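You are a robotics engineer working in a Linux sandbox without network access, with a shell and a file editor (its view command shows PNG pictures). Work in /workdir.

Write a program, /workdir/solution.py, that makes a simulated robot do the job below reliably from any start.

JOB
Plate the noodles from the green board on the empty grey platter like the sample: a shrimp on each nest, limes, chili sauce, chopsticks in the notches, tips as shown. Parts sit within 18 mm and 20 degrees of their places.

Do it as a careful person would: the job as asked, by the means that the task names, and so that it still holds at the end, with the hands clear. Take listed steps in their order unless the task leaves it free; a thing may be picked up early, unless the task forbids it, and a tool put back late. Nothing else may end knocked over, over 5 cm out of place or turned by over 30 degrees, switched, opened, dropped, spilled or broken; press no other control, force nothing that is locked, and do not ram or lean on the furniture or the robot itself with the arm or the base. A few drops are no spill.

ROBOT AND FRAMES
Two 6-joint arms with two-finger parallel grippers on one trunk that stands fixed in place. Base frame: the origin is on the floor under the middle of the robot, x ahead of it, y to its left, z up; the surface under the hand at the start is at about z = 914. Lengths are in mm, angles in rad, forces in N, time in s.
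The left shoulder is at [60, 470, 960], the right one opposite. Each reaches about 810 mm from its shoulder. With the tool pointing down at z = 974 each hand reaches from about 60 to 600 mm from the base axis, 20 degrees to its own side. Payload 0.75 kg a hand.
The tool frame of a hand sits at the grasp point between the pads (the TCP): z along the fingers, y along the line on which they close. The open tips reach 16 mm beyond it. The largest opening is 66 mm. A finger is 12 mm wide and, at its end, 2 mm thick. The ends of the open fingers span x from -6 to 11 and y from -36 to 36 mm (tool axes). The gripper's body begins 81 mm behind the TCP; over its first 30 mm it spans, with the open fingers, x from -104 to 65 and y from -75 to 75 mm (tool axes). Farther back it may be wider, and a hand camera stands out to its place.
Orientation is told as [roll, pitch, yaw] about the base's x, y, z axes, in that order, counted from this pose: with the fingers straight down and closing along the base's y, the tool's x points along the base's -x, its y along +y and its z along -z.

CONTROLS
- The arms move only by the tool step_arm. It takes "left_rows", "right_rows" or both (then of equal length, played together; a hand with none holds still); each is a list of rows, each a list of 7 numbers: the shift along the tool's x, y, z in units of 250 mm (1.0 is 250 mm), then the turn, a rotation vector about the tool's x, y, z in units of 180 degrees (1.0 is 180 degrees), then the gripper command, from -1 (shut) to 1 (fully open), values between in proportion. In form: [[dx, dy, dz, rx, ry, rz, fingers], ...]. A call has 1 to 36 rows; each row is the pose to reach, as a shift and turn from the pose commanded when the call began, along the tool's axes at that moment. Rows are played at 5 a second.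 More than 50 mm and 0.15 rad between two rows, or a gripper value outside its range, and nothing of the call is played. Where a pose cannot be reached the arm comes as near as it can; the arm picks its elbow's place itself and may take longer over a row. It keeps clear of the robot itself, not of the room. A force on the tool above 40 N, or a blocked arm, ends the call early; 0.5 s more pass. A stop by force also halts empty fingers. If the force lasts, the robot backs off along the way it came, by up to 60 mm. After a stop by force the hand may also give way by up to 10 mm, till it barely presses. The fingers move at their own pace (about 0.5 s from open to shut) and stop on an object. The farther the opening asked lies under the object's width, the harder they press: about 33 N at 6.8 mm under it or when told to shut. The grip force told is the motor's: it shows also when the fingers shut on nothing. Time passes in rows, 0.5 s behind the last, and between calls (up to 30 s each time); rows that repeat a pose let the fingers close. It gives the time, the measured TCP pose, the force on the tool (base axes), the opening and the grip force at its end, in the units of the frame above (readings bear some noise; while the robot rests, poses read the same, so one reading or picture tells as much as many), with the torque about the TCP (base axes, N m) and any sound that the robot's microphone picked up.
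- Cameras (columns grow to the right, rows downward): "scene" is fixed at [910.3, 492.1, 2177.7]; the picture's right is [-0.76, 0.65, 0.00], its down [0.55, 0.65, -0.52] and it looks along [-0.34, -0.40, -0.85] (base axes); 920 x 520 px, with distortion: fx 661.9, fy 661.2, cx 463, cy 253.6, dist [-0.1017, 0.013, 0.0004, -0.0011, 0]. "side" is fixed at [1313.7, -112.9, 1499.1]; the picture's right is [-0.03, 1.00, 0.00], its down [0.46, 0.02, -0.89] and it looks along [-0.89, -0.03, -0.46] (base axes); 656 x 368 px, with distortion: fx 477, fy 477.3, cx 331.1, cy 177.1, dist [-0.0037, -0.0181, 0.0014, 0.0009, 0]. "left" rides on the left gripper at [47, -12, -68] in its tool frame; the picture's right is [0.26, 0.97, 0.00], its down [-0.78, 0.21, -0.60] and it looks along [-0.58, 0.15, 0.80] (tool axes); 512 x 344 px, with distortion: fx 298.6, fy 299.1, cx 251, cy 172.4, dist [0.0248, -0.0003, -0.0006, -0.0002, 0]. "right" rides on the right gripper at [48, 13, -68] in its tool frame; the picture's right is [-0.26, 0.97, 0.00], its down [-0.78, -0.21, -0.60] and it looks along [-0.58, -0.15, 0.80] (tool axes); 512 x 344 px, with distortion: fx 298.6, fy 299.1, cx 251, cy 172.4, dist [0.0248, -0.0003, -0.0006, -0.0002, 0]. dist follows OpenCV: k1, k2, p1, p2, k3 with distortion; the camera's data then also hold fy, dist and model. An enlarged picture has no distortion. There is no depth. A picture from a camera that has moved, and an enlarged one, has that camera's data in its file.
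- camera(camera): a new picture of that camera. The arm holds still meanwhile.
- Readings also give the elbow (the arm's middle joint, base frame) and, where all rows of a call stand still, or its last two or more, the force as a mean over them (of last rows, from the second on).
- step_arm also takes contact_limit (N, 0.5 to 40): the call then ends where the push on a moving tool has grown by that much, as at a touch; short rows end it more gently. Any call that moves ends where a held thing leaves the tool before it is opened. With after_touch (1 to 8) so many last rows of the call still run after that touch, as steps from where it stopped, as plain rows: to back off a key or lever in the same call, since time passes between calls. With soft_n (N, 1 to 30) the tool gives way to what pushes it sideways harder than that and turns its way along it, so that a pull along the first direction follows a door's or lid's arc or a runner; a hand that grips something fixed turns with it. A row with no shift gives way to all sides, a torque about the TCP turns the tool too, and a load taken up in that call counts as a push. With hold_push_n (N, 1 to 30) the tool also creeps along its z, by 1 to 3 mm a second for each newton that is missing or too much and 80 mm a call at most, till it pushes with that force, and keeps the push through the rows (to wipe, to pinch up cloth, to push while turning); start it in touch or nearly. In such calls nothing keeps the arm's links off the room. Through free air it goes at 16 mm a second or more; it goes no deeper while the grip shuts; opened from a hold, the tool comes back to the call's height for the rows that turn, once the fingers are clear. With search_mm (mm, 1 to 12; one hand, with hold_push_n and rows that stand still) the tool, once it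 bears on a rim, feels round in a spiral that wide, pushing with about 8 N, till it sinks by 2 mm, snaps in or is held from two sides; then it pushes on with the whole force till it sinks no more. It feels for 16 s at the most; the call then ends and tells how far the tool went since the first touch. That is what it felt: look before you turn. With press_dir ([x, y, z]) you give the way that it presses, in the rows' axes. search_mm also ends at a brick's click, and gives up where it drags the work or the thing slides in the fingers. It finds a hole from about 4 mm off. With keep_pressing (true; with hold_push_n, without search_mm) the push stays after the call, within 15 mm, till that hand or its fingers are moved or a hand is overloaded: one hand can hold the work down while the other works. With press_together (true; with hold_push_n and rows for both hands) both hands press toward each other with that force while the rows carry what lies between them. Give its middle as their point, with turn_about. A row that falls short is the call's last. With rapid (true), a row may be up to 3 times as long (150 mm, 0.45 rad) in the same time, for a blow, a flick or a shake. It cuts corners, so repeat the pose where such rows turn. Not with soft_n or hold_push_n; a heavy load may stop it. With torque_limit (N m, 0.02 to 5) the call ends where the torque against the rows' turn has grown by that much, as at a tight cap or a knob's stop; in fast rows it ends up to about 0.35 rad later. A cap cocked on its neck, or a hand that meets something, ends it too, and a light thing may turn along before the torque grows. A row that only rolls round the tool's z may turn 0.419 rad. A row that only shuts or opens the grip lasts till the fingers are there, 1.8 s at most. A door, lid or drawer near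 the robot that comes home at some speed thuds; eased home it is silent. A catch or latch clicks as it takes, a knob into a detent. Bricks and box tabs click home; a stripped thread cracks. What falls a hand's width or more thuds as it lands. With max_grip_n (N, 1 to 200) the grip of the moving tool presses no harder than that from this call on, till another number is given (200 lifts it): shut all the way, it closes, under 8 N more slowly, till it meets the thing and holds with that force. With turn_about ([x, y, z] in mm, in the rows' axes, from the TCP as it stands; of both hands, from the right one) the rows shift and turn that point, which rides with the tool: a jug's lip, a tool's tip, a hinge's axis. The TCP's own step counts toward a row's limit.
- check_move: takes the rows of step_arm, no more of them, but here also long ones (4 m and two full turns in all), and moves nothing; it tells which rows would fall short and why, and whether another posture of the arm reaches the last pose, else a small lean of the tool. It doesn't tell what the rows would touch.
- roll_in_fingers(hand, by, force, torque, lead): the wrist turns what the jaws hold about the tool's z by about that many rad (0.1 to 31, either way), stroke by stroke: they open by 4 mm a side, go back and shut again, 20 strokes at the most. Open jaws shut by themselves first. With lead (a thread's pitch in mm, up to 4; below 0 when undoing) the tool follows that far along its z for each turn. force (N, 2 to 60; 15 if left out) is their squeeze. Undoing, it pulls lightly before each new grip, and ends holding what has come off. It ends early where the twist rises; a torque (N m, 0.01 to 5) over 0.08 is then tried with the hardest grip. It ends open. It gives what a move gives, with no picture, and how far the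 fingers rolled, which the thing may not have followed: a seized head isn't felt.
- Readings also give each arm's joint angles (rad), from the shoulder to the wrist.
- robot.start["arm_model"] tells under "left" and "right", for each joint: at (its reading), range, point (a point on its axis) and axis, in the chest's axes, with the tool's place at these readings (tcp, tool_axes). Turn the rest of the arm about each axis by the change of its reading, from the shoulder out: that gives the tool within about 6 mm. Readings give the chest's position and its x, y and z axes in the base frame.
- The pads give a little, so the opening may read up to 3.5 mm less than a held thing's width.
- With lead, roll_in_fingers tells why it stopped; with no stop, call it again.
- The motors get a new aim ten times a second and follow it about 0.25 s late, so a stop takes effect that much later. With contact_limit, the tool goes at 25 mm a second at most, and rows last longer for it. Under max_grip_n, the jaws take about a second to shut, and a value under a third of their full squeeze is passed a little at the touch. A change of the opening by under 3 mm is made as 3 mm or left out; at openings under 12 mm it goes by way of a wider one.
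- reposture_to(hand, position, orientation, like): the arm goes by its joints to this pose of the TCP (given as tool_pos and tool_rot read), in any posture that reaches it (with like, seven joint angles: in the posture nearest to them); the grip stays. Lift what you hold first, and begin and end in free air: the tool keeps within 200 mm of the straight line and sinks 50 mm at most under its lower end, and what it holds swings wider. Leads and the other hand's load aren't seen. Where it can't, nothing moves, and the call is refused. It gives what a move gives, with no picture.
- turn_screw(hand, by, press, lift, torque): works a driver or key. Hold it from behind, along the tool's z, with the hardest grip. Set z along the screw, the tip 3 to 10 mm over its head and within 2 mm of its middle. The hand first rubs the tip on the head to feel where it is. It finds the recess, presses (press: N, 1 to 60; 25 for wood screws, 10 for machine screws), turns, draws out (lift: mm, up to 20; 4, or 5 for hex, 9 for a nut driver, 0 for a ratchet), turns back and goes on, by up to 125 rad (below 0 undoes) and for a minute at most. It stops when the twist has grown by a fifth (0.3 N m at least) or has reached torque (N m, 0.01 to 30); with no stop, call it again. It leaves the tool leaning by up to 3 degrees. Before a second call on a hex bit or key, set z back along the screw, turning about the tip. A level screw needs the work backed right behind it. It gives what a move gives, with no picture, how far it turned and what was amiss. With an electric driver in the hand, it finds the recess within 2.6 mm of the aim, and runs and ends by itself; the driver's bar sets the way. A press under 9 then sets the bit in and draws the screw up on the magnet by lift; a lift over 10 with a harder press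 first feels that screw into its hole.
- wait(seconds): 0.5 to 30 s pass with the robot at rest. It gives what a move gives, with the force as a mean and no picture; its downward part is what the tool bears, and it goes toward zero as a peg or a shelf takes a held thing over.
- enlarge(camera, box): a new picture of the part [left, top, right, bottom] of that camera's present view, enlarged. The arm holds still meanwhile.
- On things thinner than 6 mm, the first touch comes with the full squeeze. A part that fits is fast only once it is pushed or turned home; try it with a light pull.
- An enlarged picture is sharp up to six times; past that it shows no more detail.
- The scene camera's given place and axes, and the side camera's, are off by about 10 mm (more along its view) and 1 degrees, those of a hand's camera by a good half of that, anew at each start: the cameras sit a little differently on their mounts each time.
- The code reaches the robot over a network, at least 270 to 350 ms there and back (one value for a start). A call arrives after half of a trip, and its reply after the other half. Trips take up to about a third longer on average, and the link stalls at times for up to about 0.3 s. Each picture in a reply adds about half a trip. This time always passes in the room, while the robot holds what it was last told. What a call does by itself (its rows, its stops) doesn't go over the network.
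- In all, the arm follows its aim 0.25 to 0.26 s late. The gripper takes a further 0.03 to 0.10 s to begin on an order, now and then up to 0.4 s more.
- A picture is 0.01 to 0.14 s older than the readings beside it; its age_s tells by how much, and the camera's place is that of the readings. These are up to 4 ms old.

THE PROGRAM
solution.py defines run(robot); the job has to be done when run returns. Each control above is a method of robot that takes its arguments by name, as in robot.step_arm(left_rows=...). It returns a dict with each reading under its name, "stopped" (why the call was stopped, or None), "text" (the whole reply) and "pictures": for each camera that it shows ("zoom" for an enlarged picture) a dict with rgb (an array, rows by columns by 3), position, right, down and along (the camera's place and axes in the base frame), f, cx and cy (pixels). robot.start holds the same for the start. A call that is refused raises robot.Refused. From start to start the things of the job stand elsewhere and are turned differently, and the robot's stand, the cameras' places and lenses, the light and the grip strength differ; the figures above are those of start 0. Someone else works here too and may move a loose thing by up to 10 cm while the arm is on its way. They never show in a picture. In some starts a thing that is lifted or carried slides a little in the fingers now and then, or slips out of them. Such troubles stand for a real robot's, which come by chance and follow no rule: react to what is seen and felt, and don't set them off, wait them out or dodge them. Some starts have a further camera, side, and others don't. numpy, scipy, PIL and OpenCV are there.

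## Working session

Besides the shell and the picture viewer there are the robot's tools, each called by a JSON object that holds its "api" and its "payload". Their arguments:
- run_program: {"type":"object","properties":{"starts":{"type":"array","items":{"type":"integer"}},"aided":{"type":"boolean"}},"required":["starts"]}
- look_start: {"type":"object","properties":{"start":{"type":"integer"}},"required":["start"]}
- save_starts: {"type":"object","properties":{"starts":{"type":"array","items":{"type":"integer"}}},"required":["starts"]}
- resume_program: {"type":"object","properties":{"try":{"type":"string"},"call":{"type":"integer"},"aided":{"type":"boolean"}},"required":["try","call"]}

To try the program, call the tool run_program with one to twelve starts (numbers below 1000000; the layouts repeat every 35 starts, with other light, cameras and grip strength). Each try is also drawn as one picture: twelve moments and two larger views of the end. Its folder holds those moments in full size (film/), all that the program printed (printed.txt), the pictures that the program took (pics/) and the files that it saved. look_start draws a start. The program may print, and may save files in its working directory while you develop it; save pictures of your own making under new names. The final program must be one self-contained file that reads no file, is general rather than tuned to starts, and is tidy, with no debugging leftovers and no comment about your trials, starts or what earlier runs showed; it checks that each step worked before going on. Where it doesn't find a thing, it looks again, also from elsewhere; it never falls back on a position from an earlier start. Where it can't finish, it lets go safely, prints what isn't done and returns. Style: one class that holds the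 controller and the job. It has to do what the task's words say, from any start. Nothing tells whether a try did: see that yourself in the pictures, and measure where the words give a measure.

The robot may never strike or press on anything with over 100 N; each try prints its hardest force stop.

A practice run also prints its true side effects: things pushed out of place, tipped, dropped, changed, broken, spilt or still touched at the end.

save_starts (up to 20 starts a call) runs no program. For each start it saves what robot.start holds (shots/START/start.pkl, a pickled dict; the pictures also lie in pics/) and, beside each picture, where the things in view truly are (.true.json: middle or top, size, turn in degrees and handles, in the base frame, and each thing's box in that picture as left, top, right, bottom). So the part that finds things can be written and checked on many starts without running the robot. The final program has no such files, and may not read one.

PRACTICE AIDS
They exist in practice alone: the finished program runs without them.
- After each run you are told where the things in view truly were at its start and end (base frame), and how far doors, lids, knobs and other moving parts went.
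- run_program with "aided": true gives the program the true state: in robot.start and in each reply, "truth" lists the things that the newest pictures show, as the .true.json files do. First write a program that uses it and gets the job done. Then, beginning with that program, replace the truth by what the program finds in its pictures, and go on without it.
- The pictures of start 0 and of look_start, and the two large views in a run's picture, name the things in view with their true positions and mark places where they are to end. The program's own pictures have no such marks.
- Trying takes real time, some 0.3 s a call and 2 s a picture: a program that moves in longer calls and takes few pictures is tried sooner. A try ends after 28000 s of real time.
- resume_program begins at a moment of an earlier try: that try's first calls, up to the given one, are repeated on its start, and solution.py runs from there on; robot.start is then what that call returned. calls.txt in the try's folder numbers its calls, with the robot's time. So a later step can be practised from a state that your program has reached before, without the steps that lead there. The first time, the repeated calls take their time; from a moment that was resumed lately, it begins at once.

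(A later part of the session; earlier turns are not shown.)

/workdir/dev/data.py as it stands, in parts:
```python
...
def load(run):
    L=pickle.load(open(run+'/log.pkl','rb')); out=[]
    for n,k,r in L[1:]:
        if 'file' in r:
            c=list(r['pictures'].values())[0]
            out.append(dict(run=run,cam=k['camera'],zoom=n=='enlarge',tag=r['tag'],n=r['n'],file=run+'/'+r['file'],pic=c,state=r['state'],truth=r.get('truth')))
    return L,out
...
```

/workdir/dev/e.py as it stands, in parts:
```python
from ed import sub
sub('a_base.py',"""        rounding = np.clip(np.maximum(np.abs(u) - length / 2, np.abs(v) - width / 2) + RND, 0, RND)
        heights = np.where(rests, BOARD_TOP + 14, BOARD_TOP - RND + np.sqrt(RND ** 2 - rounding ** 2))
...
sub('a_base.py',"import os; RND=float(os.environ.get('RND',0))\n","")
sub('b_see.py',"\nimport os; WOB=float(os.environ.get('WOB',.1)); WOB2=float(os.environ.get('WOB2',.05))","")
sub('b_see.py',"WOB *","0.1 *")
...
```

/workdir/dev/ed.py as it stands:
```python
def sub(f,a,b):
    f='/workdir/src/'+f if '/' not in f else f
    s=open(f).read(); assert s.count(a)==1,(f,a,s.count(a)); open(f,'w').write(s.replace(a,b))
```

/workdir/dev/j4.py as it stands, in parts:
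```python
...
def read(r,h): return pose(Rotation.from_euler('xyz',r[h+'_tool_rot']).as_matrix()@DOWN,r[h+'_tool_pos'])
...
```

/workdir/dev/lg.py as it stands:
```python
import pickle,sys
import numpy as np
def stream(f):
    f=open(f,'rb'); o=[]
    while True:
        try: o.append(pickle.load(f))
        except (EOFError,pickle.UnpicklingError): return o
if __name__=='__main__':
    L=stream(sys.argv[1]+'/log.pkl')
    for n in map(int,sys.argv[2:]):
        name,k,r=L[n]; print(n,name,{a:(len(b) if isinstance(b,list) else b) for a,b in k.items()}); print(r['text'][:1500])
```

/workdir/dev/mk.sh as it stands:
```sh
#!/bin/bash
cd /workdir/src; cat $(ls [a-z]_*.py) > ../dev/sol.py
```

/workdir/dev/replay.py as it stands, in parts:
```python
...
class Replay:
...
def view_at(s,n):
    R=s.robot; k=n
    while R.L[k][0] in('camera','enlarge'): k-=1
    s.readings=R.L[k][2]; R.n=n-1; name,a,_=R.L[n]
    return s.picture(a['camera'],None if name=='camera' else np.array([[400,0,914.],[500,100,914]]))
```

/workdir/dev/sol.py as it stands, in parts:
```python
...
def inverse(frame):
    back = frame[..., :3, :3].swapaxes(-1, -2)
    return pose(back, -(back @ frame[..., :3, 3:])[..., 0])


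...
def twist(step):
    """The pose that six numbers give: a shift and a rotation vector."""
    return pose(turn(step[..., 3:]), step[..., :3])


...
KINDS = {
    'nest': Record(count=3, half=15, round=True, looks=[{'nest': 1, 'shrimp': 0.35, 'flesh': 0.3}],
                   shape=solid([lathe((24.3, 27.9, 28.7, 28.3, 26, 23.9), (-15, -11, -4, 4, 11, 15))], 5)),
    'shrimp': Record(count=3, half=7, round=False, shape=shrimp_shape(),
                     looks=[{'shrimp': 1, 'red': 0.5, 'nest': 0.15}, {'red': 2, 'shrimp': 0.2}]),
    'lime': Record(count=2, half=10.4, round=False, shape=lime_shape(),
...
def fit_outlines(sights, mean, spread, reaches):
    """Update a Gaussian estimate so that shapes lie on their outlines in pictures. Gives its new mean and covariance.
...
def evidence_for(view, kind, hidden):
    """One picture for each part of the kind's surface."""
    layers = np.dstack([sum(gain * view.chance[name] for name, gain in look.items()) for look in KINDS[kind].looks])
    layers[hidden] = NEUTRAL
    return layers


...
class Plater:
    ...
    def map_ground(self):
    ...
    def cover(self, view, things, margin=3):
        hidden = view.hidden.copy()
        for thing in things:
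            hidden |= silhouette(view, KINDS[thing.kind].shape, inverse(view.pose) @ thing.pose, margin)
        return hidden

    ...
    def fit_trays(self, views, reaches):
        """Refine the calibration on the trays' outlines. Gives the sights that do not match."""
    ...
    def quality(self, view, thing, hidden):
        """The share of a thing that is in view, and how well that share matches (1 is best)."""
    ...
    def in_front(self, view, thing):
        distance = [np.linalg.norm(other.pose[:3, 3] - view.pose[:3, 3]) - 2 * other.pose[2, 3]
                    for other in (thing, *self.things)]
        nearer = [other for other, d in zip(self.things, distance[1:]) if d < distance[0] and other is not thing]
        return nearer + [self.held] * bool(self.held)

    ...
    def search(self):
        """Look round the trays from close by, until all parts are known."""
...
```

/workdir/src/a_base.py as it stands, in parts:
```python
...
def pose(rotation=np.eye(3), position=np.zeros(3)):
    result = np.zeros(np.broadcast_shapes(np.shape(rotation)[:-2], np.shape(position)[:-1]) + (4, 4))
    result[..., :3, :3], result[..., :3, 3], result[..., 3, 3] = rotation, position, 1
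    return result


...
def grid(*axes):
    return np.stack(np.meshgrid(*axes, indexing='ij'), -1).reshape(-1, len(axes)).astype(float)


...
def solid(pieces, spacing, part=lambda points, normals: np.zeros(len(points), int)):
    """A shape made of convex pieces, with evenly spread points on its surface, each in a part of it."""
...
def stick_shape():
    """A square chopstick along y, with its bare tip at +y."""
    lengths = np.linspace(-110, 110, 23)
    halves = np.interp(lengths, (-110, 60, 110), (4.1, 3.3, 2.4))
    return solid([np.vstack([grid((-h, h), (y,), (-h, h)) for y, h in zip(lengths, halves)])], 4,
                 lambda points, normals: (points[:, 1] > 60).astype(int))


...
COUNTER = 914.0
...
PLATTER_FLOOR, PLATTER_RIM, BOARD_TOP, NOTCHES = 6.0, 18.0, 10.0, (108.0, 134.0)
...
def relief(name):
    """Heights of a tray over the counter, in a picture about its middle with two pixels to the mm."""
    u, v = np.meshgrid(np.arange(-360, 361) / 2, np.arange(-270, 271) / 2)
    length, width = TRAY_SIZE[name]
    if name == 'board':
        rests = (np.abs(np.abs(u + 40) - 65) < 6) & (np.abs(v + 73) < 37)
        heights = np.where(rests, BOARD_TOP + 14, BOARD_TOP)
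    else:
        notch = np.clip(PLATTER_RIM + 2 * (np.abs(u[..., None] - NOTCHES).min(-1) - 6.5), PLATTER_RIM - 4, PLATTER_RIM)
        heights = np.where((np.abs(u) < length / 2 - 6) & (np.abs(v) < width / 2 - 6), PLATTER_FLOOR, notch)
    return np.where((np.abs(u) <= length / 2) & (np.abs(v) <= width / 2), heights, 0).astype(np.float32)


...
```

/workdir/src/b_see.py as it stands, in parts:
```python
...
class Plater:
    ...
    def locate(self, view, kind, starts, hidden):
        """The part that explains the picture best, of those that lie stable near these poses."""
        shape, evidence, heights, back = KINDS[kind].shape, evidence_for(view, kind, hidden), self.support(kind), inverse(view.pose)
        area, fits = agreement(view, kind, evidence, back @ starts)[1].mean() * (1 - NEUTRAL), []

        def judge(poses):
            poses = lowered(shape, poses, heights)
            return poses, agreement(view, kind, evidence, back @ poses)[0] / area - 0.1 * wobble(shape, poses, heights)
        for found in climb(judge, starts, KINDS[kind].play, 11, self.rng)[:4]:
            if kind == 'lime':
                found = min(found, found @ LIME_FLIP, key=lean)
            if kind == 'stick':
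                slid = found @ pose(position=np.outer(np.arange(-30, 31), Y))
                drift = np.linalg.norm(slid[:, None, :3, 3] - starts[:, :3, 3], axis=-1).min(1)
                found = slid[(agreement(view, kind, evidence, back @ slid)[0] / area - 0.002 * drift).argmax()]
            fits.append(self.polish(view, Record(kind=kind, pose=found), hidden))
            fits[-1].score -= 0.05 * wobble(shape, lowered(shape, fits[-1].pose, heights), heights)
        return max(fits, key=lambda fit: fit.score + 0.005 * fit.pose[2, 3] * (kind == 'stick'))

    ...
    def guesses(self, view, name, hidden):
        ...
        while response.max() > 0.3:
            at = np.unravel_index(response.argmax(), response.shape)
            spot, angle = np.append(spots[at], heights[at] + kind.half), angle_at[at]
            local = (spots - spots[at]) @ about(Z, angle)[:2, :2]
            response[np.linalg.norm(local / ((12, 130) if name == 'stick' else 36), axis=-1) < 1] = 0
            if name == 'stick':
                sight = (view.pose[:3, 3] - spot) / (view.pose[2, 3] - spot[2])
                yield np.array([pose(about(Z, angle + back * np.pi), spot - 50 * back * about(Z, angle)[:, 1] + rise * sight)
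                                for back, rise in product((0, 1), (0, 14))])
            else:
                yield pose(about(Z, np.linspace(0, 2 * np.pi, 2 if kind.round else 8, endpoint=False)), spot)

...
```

View /workdir/start0/pics/000_scene.png

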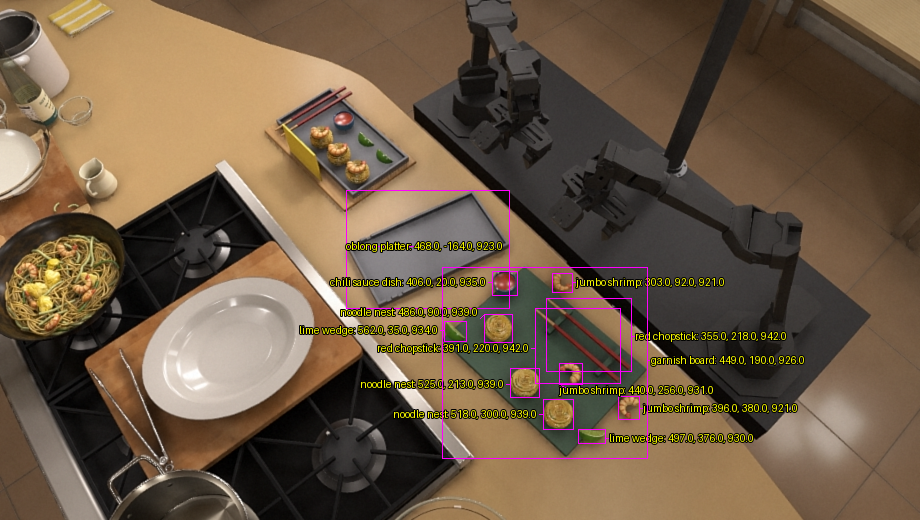

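```bash
cd /workdir; cat dev/replay.py dev/viz.py dev/ed.py; ls runs | tail -15; python - <<'E'
import json
d=json.load(open('/workdir/shots/0/pics/000_scene.true.json')) if False else None
import glob
print(glob.glob('/workdir/shots/0/*')[:10])
E
```

```text
"""feeds logged replies to the program"""
from harness import *
import lg
class Replay:
    class Refused(Exception): pass
    def __init__(s,folder):
        s.L=lg.stream(f'/workdir/runs/{folder}/log.pkl'); s.start=s.L[0][2]; s.n=0; s.truth=s.start.get('truth'); s.t0=time.time()
    def get(s,n):
        r=dict(s.L[n][2]); r['pictures']={c:dict(p,rgb=cv2.imdecode(p['rgb'],1)) for c,p in r['pictures'].items()}
        if r['pictures']: s.truth=r.get('truth')
        return r
    def __getattr__(s,name):
        def f(**k):
            s.n+=1; assert s.L[s.n][0]==name,(s.n,name,s.L[s.n][0]); return s.get(s.n)
        return f
def restored(folder,n,cls=Plater):
    R=Replay(folder); D=pickle.load(open(f'/workdir/runs/{folder}/st{n:03d}.pkl','rb')); R.n=D.pop('n'); R.truth=D.pop('truth'); s=cls(R); s.__dict__.update(D); s.map_ground(); return s
def view_at(s,n):
    R=s.robot; k=n
    while R.L[k][0] in('camera','enlarge'): k-=1
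    s.readings=R.L[k][2]; R.n=n-1; name,a,_=R.L[n]
    return s.picture(a['camera'],None if name=='camera' else np.array([[400,0,914.],[500,100,914]]))
from sol import *
def rgb(view):
    return np.clip(np.exp(np.dstack([2*view.colour[...,2]-view.colour[...,1],2*view.colour[...,2],2*view.colour[...,2]+view.colour[...,0]]))*[105,148,182],0,255).astype(np.uint8)
def draw(P,view,extra=(),trays=True):
    im=rgb(view)
    for sh,T in [(KINDS[t.kind].shape,t.pose) for t in P.things+[P.held]*bool(P.held)+list(extra)]+[(TRAYS[n],P.tray(n)) for n in TRAYS if trays]:
        pl=inverse(view.pose)@T; X,n=outline(view,sh,pl,view.hidden,3)
        for u in project(view,transform(pl,X)): cv2.circle(im,tuple(np.round(u*8).astype(int)),5,(255,0,255),-1,cv2.LINE_AA,3)
    return im
def sub(f,a,b):
    f='/workdir/src/'+f if '/' not in f else f
    s=open(f).read(); assert s.count(a)==1,(f,a,s.count(a)); open(f,'w').write(s.replace(a,b))
022_start43
022_start46
022_start8
022_start82
022_start9
023_start210
023_start211
023_start213
023_start214
023_start215
023_start216
023_start219
023_start221
023_start223
023_start236
['/workdir/shots/0/start.pkl', '/workdir/shots/0/pics']
```

```bash
cd /workdir/dev; export OMP_NUM_THREADS=1; python - <<'E'
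import lg,glob,numpy as np
for d in sorted(glob.glob('/workdir/runs/023*')):
    L=lg.stream(d+'/log.pkl'); seen=[]
    for n,(name,k,r) in enumerate(L):
        for x in r.get('truth') or []:
            if 'chopstick' in x['name']:
                key=(tuple(x['centre']),x['yaw'],x['tilt'],tuple(x['size']))
                if key not in seen and x['centre'][2]<945: seen.append(key)
    print(d[-3:],[ (k[0][2],k[2],k[3]) for k in seen])
E
```

```text
210 [(942.0, 0, (8.0, 220.0, 8.0)), (942.0, 0, (8.0, 220.0, 8.0)), (942.0, 0, (8.0, 220.0, 8.0)), (944.0, 1, (8.0, 220.0, 8.0)), (944.0, 0, (8.0, 220.0, 8.0)), (936.0, 0, (8.0, 220.0, 8.0)), (936.0, 0, (8.0, 220.0, 8.0)), (934.0, 0, (8.0, 220.0, 8.0)), (928.0, 0, (8.0, 220.0, 8.0)), (928.0, 0, (8.0, 220.0, 8.0)), (935.0, 0, (8.0, 220.0, 8.0)), (938.0, 10, (8.0, 220.0, 8.0)), (938.0, 10, (8.0, 220.0, 8.0)), (938.0, 10, (8.0, 220.0, 8.0)), (931.0, 10, (8.0, 220.0, 8.0)), (931.0, 0, (8.0, 220.0, 8.0)), (942.0, 0, (8.0, 220.0, 8.0)), (934.0, 0, (8.0, 220.0, 8.0)), (925.0, 0, (8.0, 220.0, 8.0)), (918.0, 0, (8.0, 220.0, 8.0)), (927.0, 0, (8.0, 220.0, 8.0)), (928.0, 0, (8.0, 220.0, 8.0)), (936.0, 10, (8.0, 220.0, 8.0)), (937.0, 10, (8.0, 220.0, 8.0)), (931.0, 10, (8.0, 220.0, 8.0)), (931.0, 0, (8.0, 220.0, 8.0))]
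211 [(942.0, 0, (8.0, 220.0, 8.0)), (942.0, 0, (8.0, 220.0, 8.0)), (935.0, 1, (8.0, 220.0, 8.0)), (927.0, 0, (8.0, 220.0, 8.0)), (921.0, 0, (8.0, 220.0, 8.0)), (918.0, 0, (8.0, 220.0, 8.0)), (918.0, 0, (8.0, 220.0, 8.0)), (927.0, 0, (8.0, 220.0, 8.0)), (939.0, 10, (8.0, 220.0, 8.0)), (932.0, 10, (8.0, 220.0, 8.0)), (931.0, 0, (8.0, 220.0, 8.0)), (942.0, 0, (8.0, 220.0, 8.0)), (934.0, 0, (8.0, 220.0, 8.0)), (935.0, 0, (8.0, 220.0, 8.0)), (926.0, 0, (8.0, 220.0, 8.0)), (919.0, 0, (8.0, 220.0, 8.0)), (918.0, 0, (8.0, 220.0, 8.0)), (918.0, 0, (8.0, 220.0, 8.0)), (927.0, 0, (8.0, 220.0, 8.0)), (928.0, 0, (8.0, 220.0, 8.0)), (938.0, 0, (8.0, 220.0, 8.0)), (932.0, 0, (8.0, 220.0, 8.0)), (931.0, 0, (8.0, 220.0, 8.0))]
213 [(942.0, 0, (8.0, 220.0, 8.0)), (942.0, 0, (8.0, 220.0, 8.0)), (942.0, 0, (8.0, 220.0, 8.0)), (942.0, 0, (8.0, 220.0, 8.0)), (942.0, 0, (8.0, 220.0, 8.0)), (937.0, 0, (8.0, 220.0, 8.0)), (937.0, 0, (8.0, 220.0, 8.0)), (926.0, 0, (8.0, 220.0, 8.0)), (923.0, 0, (8.0, 220.0, 8.0)), (923.0, 0, (8.0, 220.0, 8.0)), (921.0, 0, (8.0, 220.0, 8.0)), (918.0, 0, (8.0, 220.0, 8.0)), (918.0, 0, (8.0, 220.0, 8.0)), (926.0, 0, (8.0, 220.0, 8.0)), (927.0, 0, (8.0, 220.0, 8.0)), (937.0, 0, (8.0, 220.0, 8.0)), (931.0, 0, (8.0, 220.0, 8.0)), (931.0, 1, (8.0, 220.0, 8.0)), (939.0, 0, (8.0, 220.0, 8.0)), (940.0, 0, (8.0, 220.0, 8.0)), (937.0, 1, (8.0, 220.0, 8.0)), (931.0, 0, (8.0, 220.0, 8.0)), (942.0, 0, (8.0, 220.0, 8.0)), (933.0, 0, (8.0, 220.0, 8.0)), (934.0, 0, (8.0, 220.0, 8.0)), (926.0, 0, (8.0, 220.0, 8.0)), (921.0, 0, (8.0, 220.0, 8.0)), (918.0, 0, (8.0, 220.0, 8.0)), (918.0, 0, (8.0, 220.0, 8.0)), (926.0, 0, (8.0, 220.0, 8.0)), (927.0, 0, (8.0, 220.0, 8.0)), (938.0, 0, (8.0, 220.0, 8.0)), (931.0, 0, (8.0, 220.0, 8.0)), (938.0, 0, (8.0, 220.0, 8.0)), (940.0, 0, (8.0, 220.0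, 8.0)), (944.0, 0, (8.0, 220.0, 8.0)), (938.0, 0, (8.0, 220.0, 8.0)), (931.0, 0, (8.0, 220.0, 8.0))]
214 [(942.0, 0, (8.0, 220.0, 8.0)), (942.0, 0, (8.0, 220.0, 8.0)), (933.0, 0, (8.0, 220.0, 8.0)), (926.0, 0, (8.0, 220.0, 8.0)), (919.0, 0, (8.0, 220.0, 8.0)), (918.0, 0, (8.0, 220.0, 8.0)), (928.0, 0, (8.0, 220.0, 8.0)), (929.0, 0, (8.0, 220.0, 8.0)), (940.0, 10, (8.0, 220.0, 8.0)), (933.0, 10, (8.0, 220.0, 8.0)), (931.0, 0, (8.0, 220.0, 8.0)), (931.0, 1, (8.0, 220.0, 8.0)), (939.0, 1, (8.0, 220.0, 8.0)), (940.0, 1, (8.0, 220.0, 8.0)), (938.0, 1, (8.0, 220.0, 8.0)), (937.0, 1, (8.0, 220.0, 8.0)), (938.0, 1, (8.0, 220.0, 8.0)), (931.0, 0, (8.0, 220.0, 8.0)), (941.0, 0, (8.0, 220.0, 8.0)), (933.0, 0, (8.0, 220.0, 8.0)), (932.0, 0, (8.0, 220.0, 8.0)), (926.0, 1, (8.0, 220.0, 8.0)), (924.0, 0, (8.0, 220.0, 8.0)), (918.0, 0, (8.0, 220.0, 8.0)), (927.0, 0, (8.0, 220.0, 8.0)), (928.0, 0, (8.0, 220.0, 8.0)), (941.0, 0, (8.0, 220.0, 8.0)), (941.0, 0, (8.0, 220.0, 8.0)), (933.0, 0, (8.0, 220.0, 8.0)), (931.0, 0, (8.0, 220.0, 8.0))]
215 [(942.0, 0, (8.0, 220.0, 8.0)), (942.0, 0, (8.0, 220.0, 8.0)), (940.0, 10, (8.0, 220.0, 8.0)), (941.0, 10, (8.0, 220.0, 8.0)), (940.0, 10, (8.0, 220.0, 8.0)), (939.0, 10, (8.0, 220.0, 8.0)), (931.0, 10, (8.0, 220.0, 8.0)), (931.0, 0, (8.0, 220.0, 8.0)), (942.0, 0, (8.0, 220.0, 8.0)), (929.0, 2, (8.0, 220.0, 8.0)), (929.0, 1, (8.0, 220.0, 8.0)), (923.0, 1, (8.0, 220.0, 8.0)), (919.0, 0, (8.0, 220.0, 8.0)), (918.0, 0, (8.0, 220.0, 8.0)), (918.0, 0, (8.0, 220.0, 8.0)), (929.0, 0, (8.0, 220.0, 8.0)), (940.0, 20, (8.0, 220.0, 8.0)), (940.0, 20, (8.0, 220.0, 8.0)), (939.0, 20, (8.0, 220.0, 8.0)), (932.0, 20, (8.0, 220.0, 8.0)), (930.0, 3, (8.0, 220.0, 8.0))]
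216 [(942.0, 0, (8.0, 220.0, 8.0)), (942.0, 0, (8.0, 220.0, 8.0)), (942.0, 0, (8.0, 220.0, 8.0)), (942.0, 0, (8.0, 220.0, 8.0)), (941.0, 10, (8.0, 220.0, 8.0)), (934.0, 10, (8.0, 220.0, 8.0)), (931.0, 0, (8.0, 220.0, 8.0)), (937.0, 0, (8.0, 220.0, 8.0)), (931.0, 0, (8.0, 220.0, 8.0))]
219 [(942.0, 0, (8.0, 220.0, 8.0)), (942.0, 0, (8.0, 220.0, 8.0)), (942.0, 0, (8.0, 220.0, 8.0)), (942.0, 0, (8.0, 220.0, 8.0)), (942.0, 0, (8.0, 220.0, 8.0)), (942.0, 0, (8.0, 220.0, 8.0)), (942.0, 0, (8.0, 220.0, 8.0)), (942.0, 0, (8.0, 220.0, 8.0)), (942.0, 0, (8.0, 220.0, 8.0)), (942.0, 0, (8.0, 220.0, 8.0)), (942.0, 0, (8.0, 220.0, 8.0)), (942.0, 0, (8.0, 220.0, 8.0)), (935.0, 1, (8.0, 220.0, 8.0)), (934.0, 1, (8.0, 220.0, 8.0)), (925.0, 1, (8.0, 220.0, 8.0)), (918.0, 0, (8.0, 220.0, 8.0)), (918.0, 0, (8.0, 220.0, 8.0)), (926.0, 0, (8.0, 220.0, 8.0)), (938.0, 10, (8.0, 220.0, 8.0)), (932.0, 10, (8.0, 220.0, 8.0)), (931.0, 0, (8.0, 220.0, 8.0)), (942.0, 0, (8.0, 220.0, 8.0)), (933.0, 0, (8.0, 220.0, 8.0)), (929.0, 1, (8.0, 220.0, 8.0)), (927.0, 0, (8.0, 220.0, 8.0)), (926.0, 0, (8.0, 220.0, 8.0)), (918.0, 0, (8.0, 220.0, 8.0)), (918.0, 0, (8.0, 220.0, 8.0)), (926.0, 0, (8.0, 220.0, 8.0)), (927.0, 0, (8.0, 220.0, 8.0)), (941.0, 10, (8.0, 220.0, 8.0)), (939.0, 10, (8.0, 220.0, 8.0)), (937.0, 10, (8.0, 220.0, 8.0)), (931.0, 0, (8.0, 220.0, 8.0))]
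221 [(942.0, 0, (8.0, 220.0, 8.0)), (942.0, 0, (8.0, 220.0, 8.0)), (943.0, 0, (8.0, 220.0, 8.0)), (936.0, 0, (8.0, 220.0, 8.0)), (934.0, 0, (8.0, 220.0, 8.0)), (928.0, 0, (8.0, 220.0, 8.0)), (928.0, 0, (8.0, 220.0, 8.0)), (937.0, 0, (8.0, 220.0, 8.0)), (936.0, 10, (8.0, 220.0, 8.0)), (936.0, 10, (8.0, 220.0, 8.0)), (937.0, 10, (8.0, 220.0, 8.0)), (931.0, 10, (8.0, 220.0, 8.0)), (931.0, 0, (8.0, 220.0, 8.0)), (937.0, 0, (8.0, 220.0, 8.0)), (935.0, 0, (8.0, 220.0, 8.0)), (928.0, 0, (8.0, 220.0, 8.0)), (940.0, 0, (8.0, 220.0, 8.0)), (941.0, 0, (8.0, 220.0, 8.0)), (940.0, 0, (8.0, 220.0, 8.0)), (938.0, 0, (8.0, 220.0, 8.0)), (931.0, 0, (8.0, 220.0, 8.0))]
223 [(942.0, 0, (8.0, 220.0, 8.0)), (942.0, 0, (8.0, 220.0, 8.0)), (942.0, 0, (8.0, 220.0, 8.0)), (942.0, 0, (8.0, 220.0, 8.0)), (934.0, 0, (8.0, 220.0, 8.0)), (926.0, 0, (8.0, 220.0, 8.0)), (925.0, 0, (8.0, 220.0, 8.0)), (920.0, 0, (8.0, 220.0, 8.0)), (918.0, 0, (8.0, 220.0, 8.0)), (918.0, 0, (8.0, 220.0, 8.0)), (927.0, 0, (8.0, 220.0, 8.0)), (944.0, 20, (8.0, 220.0, 8.0)), (936.0, 20, (8.0, 220.0, 8.0)), (933.0, 21, (8.0, 220.0, 8.0)), (930.0, 90, (8.0, 220.0, 8.0)), (935.0, 0, (8.0, 220.0, 8.0)), (926.0, 0, (8.0, 220.0, 8.0)), (925.0, 1, (8.0, 220.0, 8.0)), (919.0, 1, (8.0, 220.0, 8.0)), (918.0, 0, (8.0, 220.0, 8.0)), (918.0, 0, (8.0, 220.0, 8.0)), (930.0, 0, (8.0, 220.0, 8.0)), (930.0, 1, (8.0, 220.0, 8.0)), (940.0, 10, (8.0, 220.0, 8.0)), (940.0, 10, (8.0, 220.0, 8.0)), (932.0, 10, (8.0, 220.0, 8.0)), (933.0, 10, (8.0, 220.0, 8.0)), (935.0, 10, (8.0, 220.0, 8.0)), (933.0, 10, (8.0, 220.0, 8.0)), (930.0, 90, (8.0, 220.0, 8.0))]
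236 [(942.0, 0, (8.0, 220.0, 8.0)), (942.0, 0, (8.0, 220.0, 8.0)), (942.0, 0, (8.0, 220.0, 8.0)), (939.0, 0, (8.0, 220.0, 8.0)), (939.0, 0, (8.0, 220.0, 8.0)), (938.0, 0, (8.0, 220.0, 8.0)), (931.0, 0, (8.0, 220.0, 8.0)), (942.0, 0, (8.0, 220.0, 8.0)), (939.0, 1, (8.0, 220.0, 8.0)), (931.0, 1, (8.0, 220.0, 8.0)), (931.0, 0, (8.0, 220.0, 8.0)), (931.0, 0, (8.0, 220.0, 8.0)), (931.0, 0, (8.0, 220.0, 8.0))]
```

```bash
cd /workdir/dev; export OMP_NUM_THREADS=1; ./mk.sh; cat > st1.py <<'E'
from bm import *
import sol
def job(d):
    f=os.path.basename(d); T=open(d+'/dbg.txt').read(); R=Replay(f); out=[]
    for b in re.split(r'\n(?=\[\d+ \d+s\] MOVE )',T)[1:]:
        h=b.split('\n')[0].split(); n=int(h[0][1:])
        if h[3]!='stick': continue
        D=pickle.load(open(f'{d}/st{n:03d}.pkl','rb')); D.pop('n'); D.pop('truth')
        hand=re.search(r'\[(\d+) \d+s\]   see (left|right)',b)
        for k in [n-1,n]+([int(hand[1])] if hand else []):
            if R.L[k][0] not in('camera','enlarge'): continue
            s=Dbg(R); s.__dict__.update(pickle.loads(pickle.dumps(D))); s.map_ground(); v=view_at(s,k); s.fit_trays([v],(4,3,2,1.5))
            for t in s.things:
                if t.kind!='stick' or s.quality(v,t,v.hidden)[0]<.3: continue
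                kind=KINDS['stick']; placed=inverse(v.pose)@t.pose; hidden=s.cover(v,s.in_front(v,t))
                ev=np.minimum(evidence_for(v,'stick',v.frame).max(-1),1)
                sight=Record(view=v,shape=kind.shape,evidence=ev,hidden=hidden,spacing=2,place=lambda st:placed@twist(st))
                fit_outlines([sight],np.zeros(6),np.diag((kind.doubt*(1,1,.2,.2,.2,1))**2),(3,3,2,2,2,2))
                if sight.share>.3:
                    p,nn,o,c=sight.debug; out.append(np.c_[p[:,1],o,c,np.full(len(p),v.name=='scene')])
    return np.vstack(out) if out else np.zeros((0,4))
O=np.vstack(Pool(2).map(job,sorted(glob.glob('/workdir/runs/023*')),1))
for sc in(0,1):
  print('scene' if sc else 'hand')
  for y in range(-110,110,15):
    m=(O[:,3]==sc)&(O[:,0]>=y+.5)&(O[:,0]<min(y+15,109.5)); g=m&(O[:,2]>.3)
    if g.any(): print(y,m.sum(),g.sum(),np.round(np.percentile(O[g,1],[25,50,75]),2).tolist())
  for y in(-110,110):
    m=(O[:,3]==sc)&(abs(O[:,0]-y)<.2)&(O[:,2]>.3)
    if m.any(): print('end',y,m.sum(),np.round(np.percentile(O[m,1],[25,50,75]),2).tolist())
E
python st1.py
```

```text
hand
-110 12 11 [-1.61, -1.32, 2.01]
-95 12 9 [-1.03, 1.56, 1.95]
-80 45 31 [-0.85, -0.41, -0.07]
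-65 104 76 [-0.52, -0.42, -0.03]
-50 135 106 [-0.56, -0.47, -0.19]
-35 135 111 [-0.59, -0.49, -0.21]
-20 133 115 [-0.6, -0.46, -0.14]
-5 116 104 [-0.6, -0.43, -0.13]
10 98 81 [-0.5, -0.38, -0.04]
25 92 71 [-0.27, -0.08, 0.28]
40 91 76 [-0.29, -0.1, 0.2]
55 103 83 [-0.52, -0.22, -0.07]
70 108 85 [-0.22, -0.12, -0.03]
85 105 85 [-0.23, -0.16, -0.06]
100 69 54 [-0.36, -0.18, -0.05]
end -110 15 [-1.15, -0.83, -0.39]
end 110 41 [-0.32, -0.03, 0.49]
scene
-110 1105 900 [-0.84, -0.56, -0.22]
-95 1126 917 [-0.71, -0.46, -0.07]
-80 1137 981 [-0.76, -0.45, -0.09]
-65 1140 986 [-0.77, -0.52, -0.17]
-50 1125 934 [-0.82, -0.65, -0.26]
-35 1129 938 [-0.85, -0.69, -0.27]
-20 1130 964 [-0.92, -0.69, -0.3]
-5 1158 996 [-0.95, -0.71, -0.36]
10 1164 1026 [-0.97, -0.69, -0.39]
25 1219 1077 [-0.99, -0.63, -0.29]
40 1203 1049 [-0.91, -0.57, -0.19]
55 1196 996 [-0.77, -0.51, -0.26]
70 1200 971 [-0.65, -0.45, -0.21]
85 1189 930 [-0.61, -0.43, -0.12]
100 741 555 [-0.58, -0.34, -0.06]
end -110 373 [-0.36, -0.08, 0.15]
end 110 228 [-0.22, 0.11, 0.38]
```

```bash
cd /workdir/dev; export OMP_NUM_THREADS=1; python - <<'E'
from ed import sub
sub('a_base.py','''    """A square chopstick along y, with its bare tip at +y."""
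    lengths = np.linspace(-110, 110, 23)
    halves = np.interp(lengths, (-110, 60, 110), (4.1, 3.3, 2.4))
    return solid([np.vstack([grid((-h, h), (y,), (-h, h)) for y, h in zip(lengths, halves)])], 4,
                 lambda points, normals: (points[:, 1] > 60).astype(int))
''','''    """A square chopstick along y, with its bare tip at +y. It lies as level as an even bar."""
    lengths = np.linspace(-110, 110, 23)
    halves = np.interp(lengths, (-110, 60, 110), (3.7, 2.85, 2.15))
    shape = solid([np.vstack([grid((-h, h), (y,), (-h, h)) for y, h in zip(lengths, halves)])], 4,
                  lambda points, normals: (points[:, 1] > 60).astype(int))
    shape.skin = grid((-3.7, 3.7), np.linspace(-110, 110, 56), (-4, 4))
    return shape
''')
sub('a_base.py',"np.clip(PLATTER_RIM + 2 * (np.abs(u[..., None] - NOTCHES).min(-1) - 6.5), PLATTER_RIM - 4, PLATTER_RIM)","np.clip(PLATTER_RIM + 2 * (np.abs(u[..., None] - NOTCHES).min(-1) - 7.5), PLATTER_RIM - 5, PLATTER_RIM)")
sub('b_see.py',"return max(fits, key=lambda fit: fit.score + 0.005 * fit.pose[2, 3] * (kind == 'stick'))","return max(fits, key=lambda fit: fit.score + 0.07 * (kind == 'stick' and fit.pose[2, 3] > COUNTER + BOARD_TOP + 16))")
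E
./mk.sh; time python bm.py all stick 023
```

```text
210 390 s 0 [ 5.6  3.4  5.  -0.   0. ] m0.86 e0.96
210 409 s 0 [ 305.6 -187.6   18.   -12.     0. ] m0.85 e0.96
211 403 s 0 [3.5 0.7 1.  0.4 0. ] m0.84 e0.94
211 421 s 0 [ 7.2  0.5  5.5 -2.2  2.4] m0.89 e0.47
213 444 l 0 [ 0.6 -6.5 -0.  -0.7  0. ] m0.82 e0.94
213 481 s 0 [2.8 5.7 4.1 3.5 2.6] m0.91 e0.90
213 499 s 0 [1.1 4.  3.1 1.3 0.8] m0.91 e0.91
213 502 l 0 [ 0.5 -3.7  0.  -0.7  0. ] m0.82 e0.96
213 520 s 0 [136.4 -69.5  15.3 -75.1   1.2] m0.90 e0.89
213 523 r 0 [-1.5  4.7  0.  -0.1  0. ] m0.60 e0.41
213 537 s 0 [3.9 4.2 2.8 2.1 1.3] m0.89 e0.91
213 556 s 0 [4.1 4.7 2.6 2.4 1.5] m0.90 e0.90
214 394 s 0 [99. 99. 99. 99. 99.] m0.00 e0.00
214 397 r 0 [-3.2  1.7  0.   0.7  0. ] m0.67 e0.27
214 412 s 0 [ 5.3  2.7  5.  -0.2  0. ] m0.87 e0.93
214 434 s 0 [5.5 3.  5.  0.  0. ] m0.87 e0.96
215 432 s 0 [ 5.9  0.5  5.  -0.6  0. ] m0.89 e0.90
216 617 s 0 [1.5 3.4 5.  0.1 0. ] m0.91 e0.86
216 635 s 0 [ 2.  -0.8  4.3  1.8  2.8] m0.88 e0.87
219 327 s 0 [ 2.5 -4.2  0.   0.1  0. ] m0.96 e1.00
219 327 s 0 [ 2.5 -4.7  0.   0.1  0. ] m0.94 e1.00
219 344 s 0 [ 3.6 -7.9  0.  -0.3  0. ] m0.96 e1.00
219 344 s 0 [ 3.6 -7.6  0.  -0.3  0. ] m0.95 e1.00
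219 423 s 0 [ 3.4 -8.7 -0.  -0.2  0. ] m0.86 e0.50
219 426 r 0 [-1.4  3.1 10.   0.3  0. ] m0.87 e0.30
219 440 s 0 [  5.6 -10.    5.   -0.7   0. ] m0.89 e0.95
219 460 s 0 [ 11.7 -10.4   9.7   4.2   4.9] m0.87 e0.48
223 316 s 0 [ 1.8  1.1  4.  -1.5  3.2] m0.96 e1.00
223 429 s 0 [99. 99. 99. 99. 99.] m0.00 e0.00
223 447 s 90 [3.  0.1 2.  nan 0. ] m0.86 e0.95
223 471 r 0 [ 1.4 -4.8  0.  -0.7  0. ] m0.85 e0.16
236 458 s 0 [ 5.4 -1.8  5.   0.1  0. ] m0.93 e0.85
236 476 s 0 [ 5.  -2.   5.   0.1  0. ] m0.94 e0.86
236 502 s 0 [ 5.2 -1.4  5.  -0.   0. ] m0.89 e0.85
236 502 s 0 [ 5.  -1.8  5.  -0.   0. ] m0.93 e0.86
s 59 bad 29 median [1.5 1.2 0.  0.4 0. ] p90 [6.2 8.9 5.1 2.7 2.4] 2.66s
lr 36 bad 6 median [0.7 1.4 0.  0.3 0. ] p90 [2.2 3.4 0.1 0.7 0. ] 0.11s
real	1m42.834s
user	3m7.376s
sys	0m6.194s
```

```bash
cd /workdir/dev; export OMP_NUM_THREADS=1; sed -i 's/for back, rise in product((0, 1), (0, 14))/for back, rise in product((0, 1), (0, 7, 14))/' ../src/b_see.py; ./mk.sh; python sh.py stick 210:409 213:520 214:394 223:429 219:423 219:460
```

```text
210:409 [301.7  -4.7 918. ] lean 0 v0.77 m0.95 e0.56 s0.48 False err [ 1.2 -4.5  0. ] yaw -0 tilt 0/0
210:409 [ 606.4 -187.2  936. ] lean 0 v1.00 m0.85 e0.96 s0.92 True err [5.6 3.4 5. ] yaw -0 tilt 0/0
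210:409 [303.1 -40.8 919.5] lean 1 v0.78 m0.91 e0.63 s0.50 True err [  2.5 -40.6   1.5] yaw -180 tilt 1/0
   old [ 600.2 -194.3  931. ] v0.00 m-0.67 e0.03 s-0.00 err [-0.7 -3.7  0. ] yaw 0 tilt 0/0
213:520 [ 302.9 -123.7  918. ] lean 0 v1.00 m0.69 e0.48 s0.27 False err [-0.1 -0.3  0. ] yaw -1 tilt 0/0
213:520 [ 437.2 -190.7  934.7] lean 1 v1.00 m0.87 e0.91 s0.88 True err [0.7 4.7 3.7] yaw 2 tilt 1/0
213:520 [ 476.8 -186.5  931. ] lean 0 v0.17 m0.09 e0.68 s-0.07 False err [40.4  8.7  0. ] yaw 0 tilt 0/0
213:520 [ 441.4 -185.5  937.8] lean 0 v0.01 m0.61 e0.91 s0.01 False err [4.9 9.9 6.8] yaw 1 tilt 0/0
   old [ 436.6 -196.2  931. ] v0.01 m0.66 e0.00 s-0.00 err [ 0.1 -0.7  0. ] yaw -0 tilt 0/0
   old [ 302.9 -118.9  918. ] v1.00 m0.65 e0.42 s0.17 err [-0.1  4.4  0. ] yaw -1 tilt 0/0
214:394 [353.4  -4.5 918. ] lean 0 v0.72 m0.78 e0.51 s0.28 False err [-22.5  27.7   0. ] yaw -179 tilt 0/0
214:394 [381.5 -29.1 923.2] lean 2 v0.76 m0.87 e0.47 s0.33 False err [5.7 3.1 5.2] yaw -2 tilt 2/0
214:394 [344.6   6.3 918. ] lean 0 v0.66 m0.87 e0.55 s0.34 False err [-31.3  38.4   0. ] yaw -179 tilt 0/0
214:394 [366.3 -19.5 918. ] lean 0 v0.80 m0.59 e0.48 s0.13 False err [-9.6 12.7  0. ] yaw -179 tilt 0/0
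223:429 [361.   58.5 918. ] lean 0 v0.80 m0.81 e0.52 s0.35 False err [ 1.1 -0.1  0. ] yaw -1 tilt 0/0
223:429 [365.9  43.1 925.9] lean 4 v0.87 m0.58 e0.43 s-0.11 False err [  6.  -15.5   7.9] yaw 2 tilt 4/0
223:429 [360.9  52.3 918. ] lean 0 v0.83 m0.75 e0.47 s0.27 False err [ 1.1 -6.2  0. ] yaw -1 tilt 0/0
223:429 [360.9  58.4 918. ] lean 0 v0.80 m0.81 e0.52 s0.35 False err [ 1.1 -0.1  0. ] yaw -0 tilt 0/0
219:423 [346.4 -15.4 918. ] lean 0 v1.00 m0.87 e0.48 s0.44 True err [ 3.4 -8.5 -0. ] yaw -0 tilt 0/0
219:423 [347.1 -63.3 918. ] lean 0 v0.13 m0.02 e0.16 s-0.09 False err [  4.1 -56.4  -0. ] yaw -180 tilt 0/0
219:423 [347.9 -93.3 918. ] lean 0 v0.25 m-0.19 e0.16 s-0.24 False err [  4.9 -86.5  -0. ] yaw -180 tilt 0/0
219:423 [354.8 -16.1 927.5] lean 1 v0.00 m0.68 e0.49 s0.00 False err [11.9 -9.2  9.5] yaw -1 tilt 1/0
   old [344.5 -14.4 918. ] v0.00 m1.67 e0.00 s0.00 err [ 1.6 -7.5 -0. ] yaw 0 tilt 0/0
219:460 [345.9 -17.3 918. ] lean 0 v1.00 m0.87 e0.49 s0.45 True err [ 3.  -8.5  0. ] yaw -0 tilt 0/0
219:460 [ 650.3 -226.   936. ] lean 0 v1.00 m0.90 e0.94 s0.94 True err [  5.6 -10.    5. ] yaw -1 tilt 0/0
   old [ 646.5 -224.1  931. ] v0.00 m-0.59 e0.00 s-0.00 err [ 1.8 -8.2  0. ] yaw -0 tilt 0/0
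   old [344.8 -15.9 918. ] v-0.00 m-3.68 e0.00 s0.00 err [ 2.  -7.1  0. ] yaw 0 tilt 0/0
```

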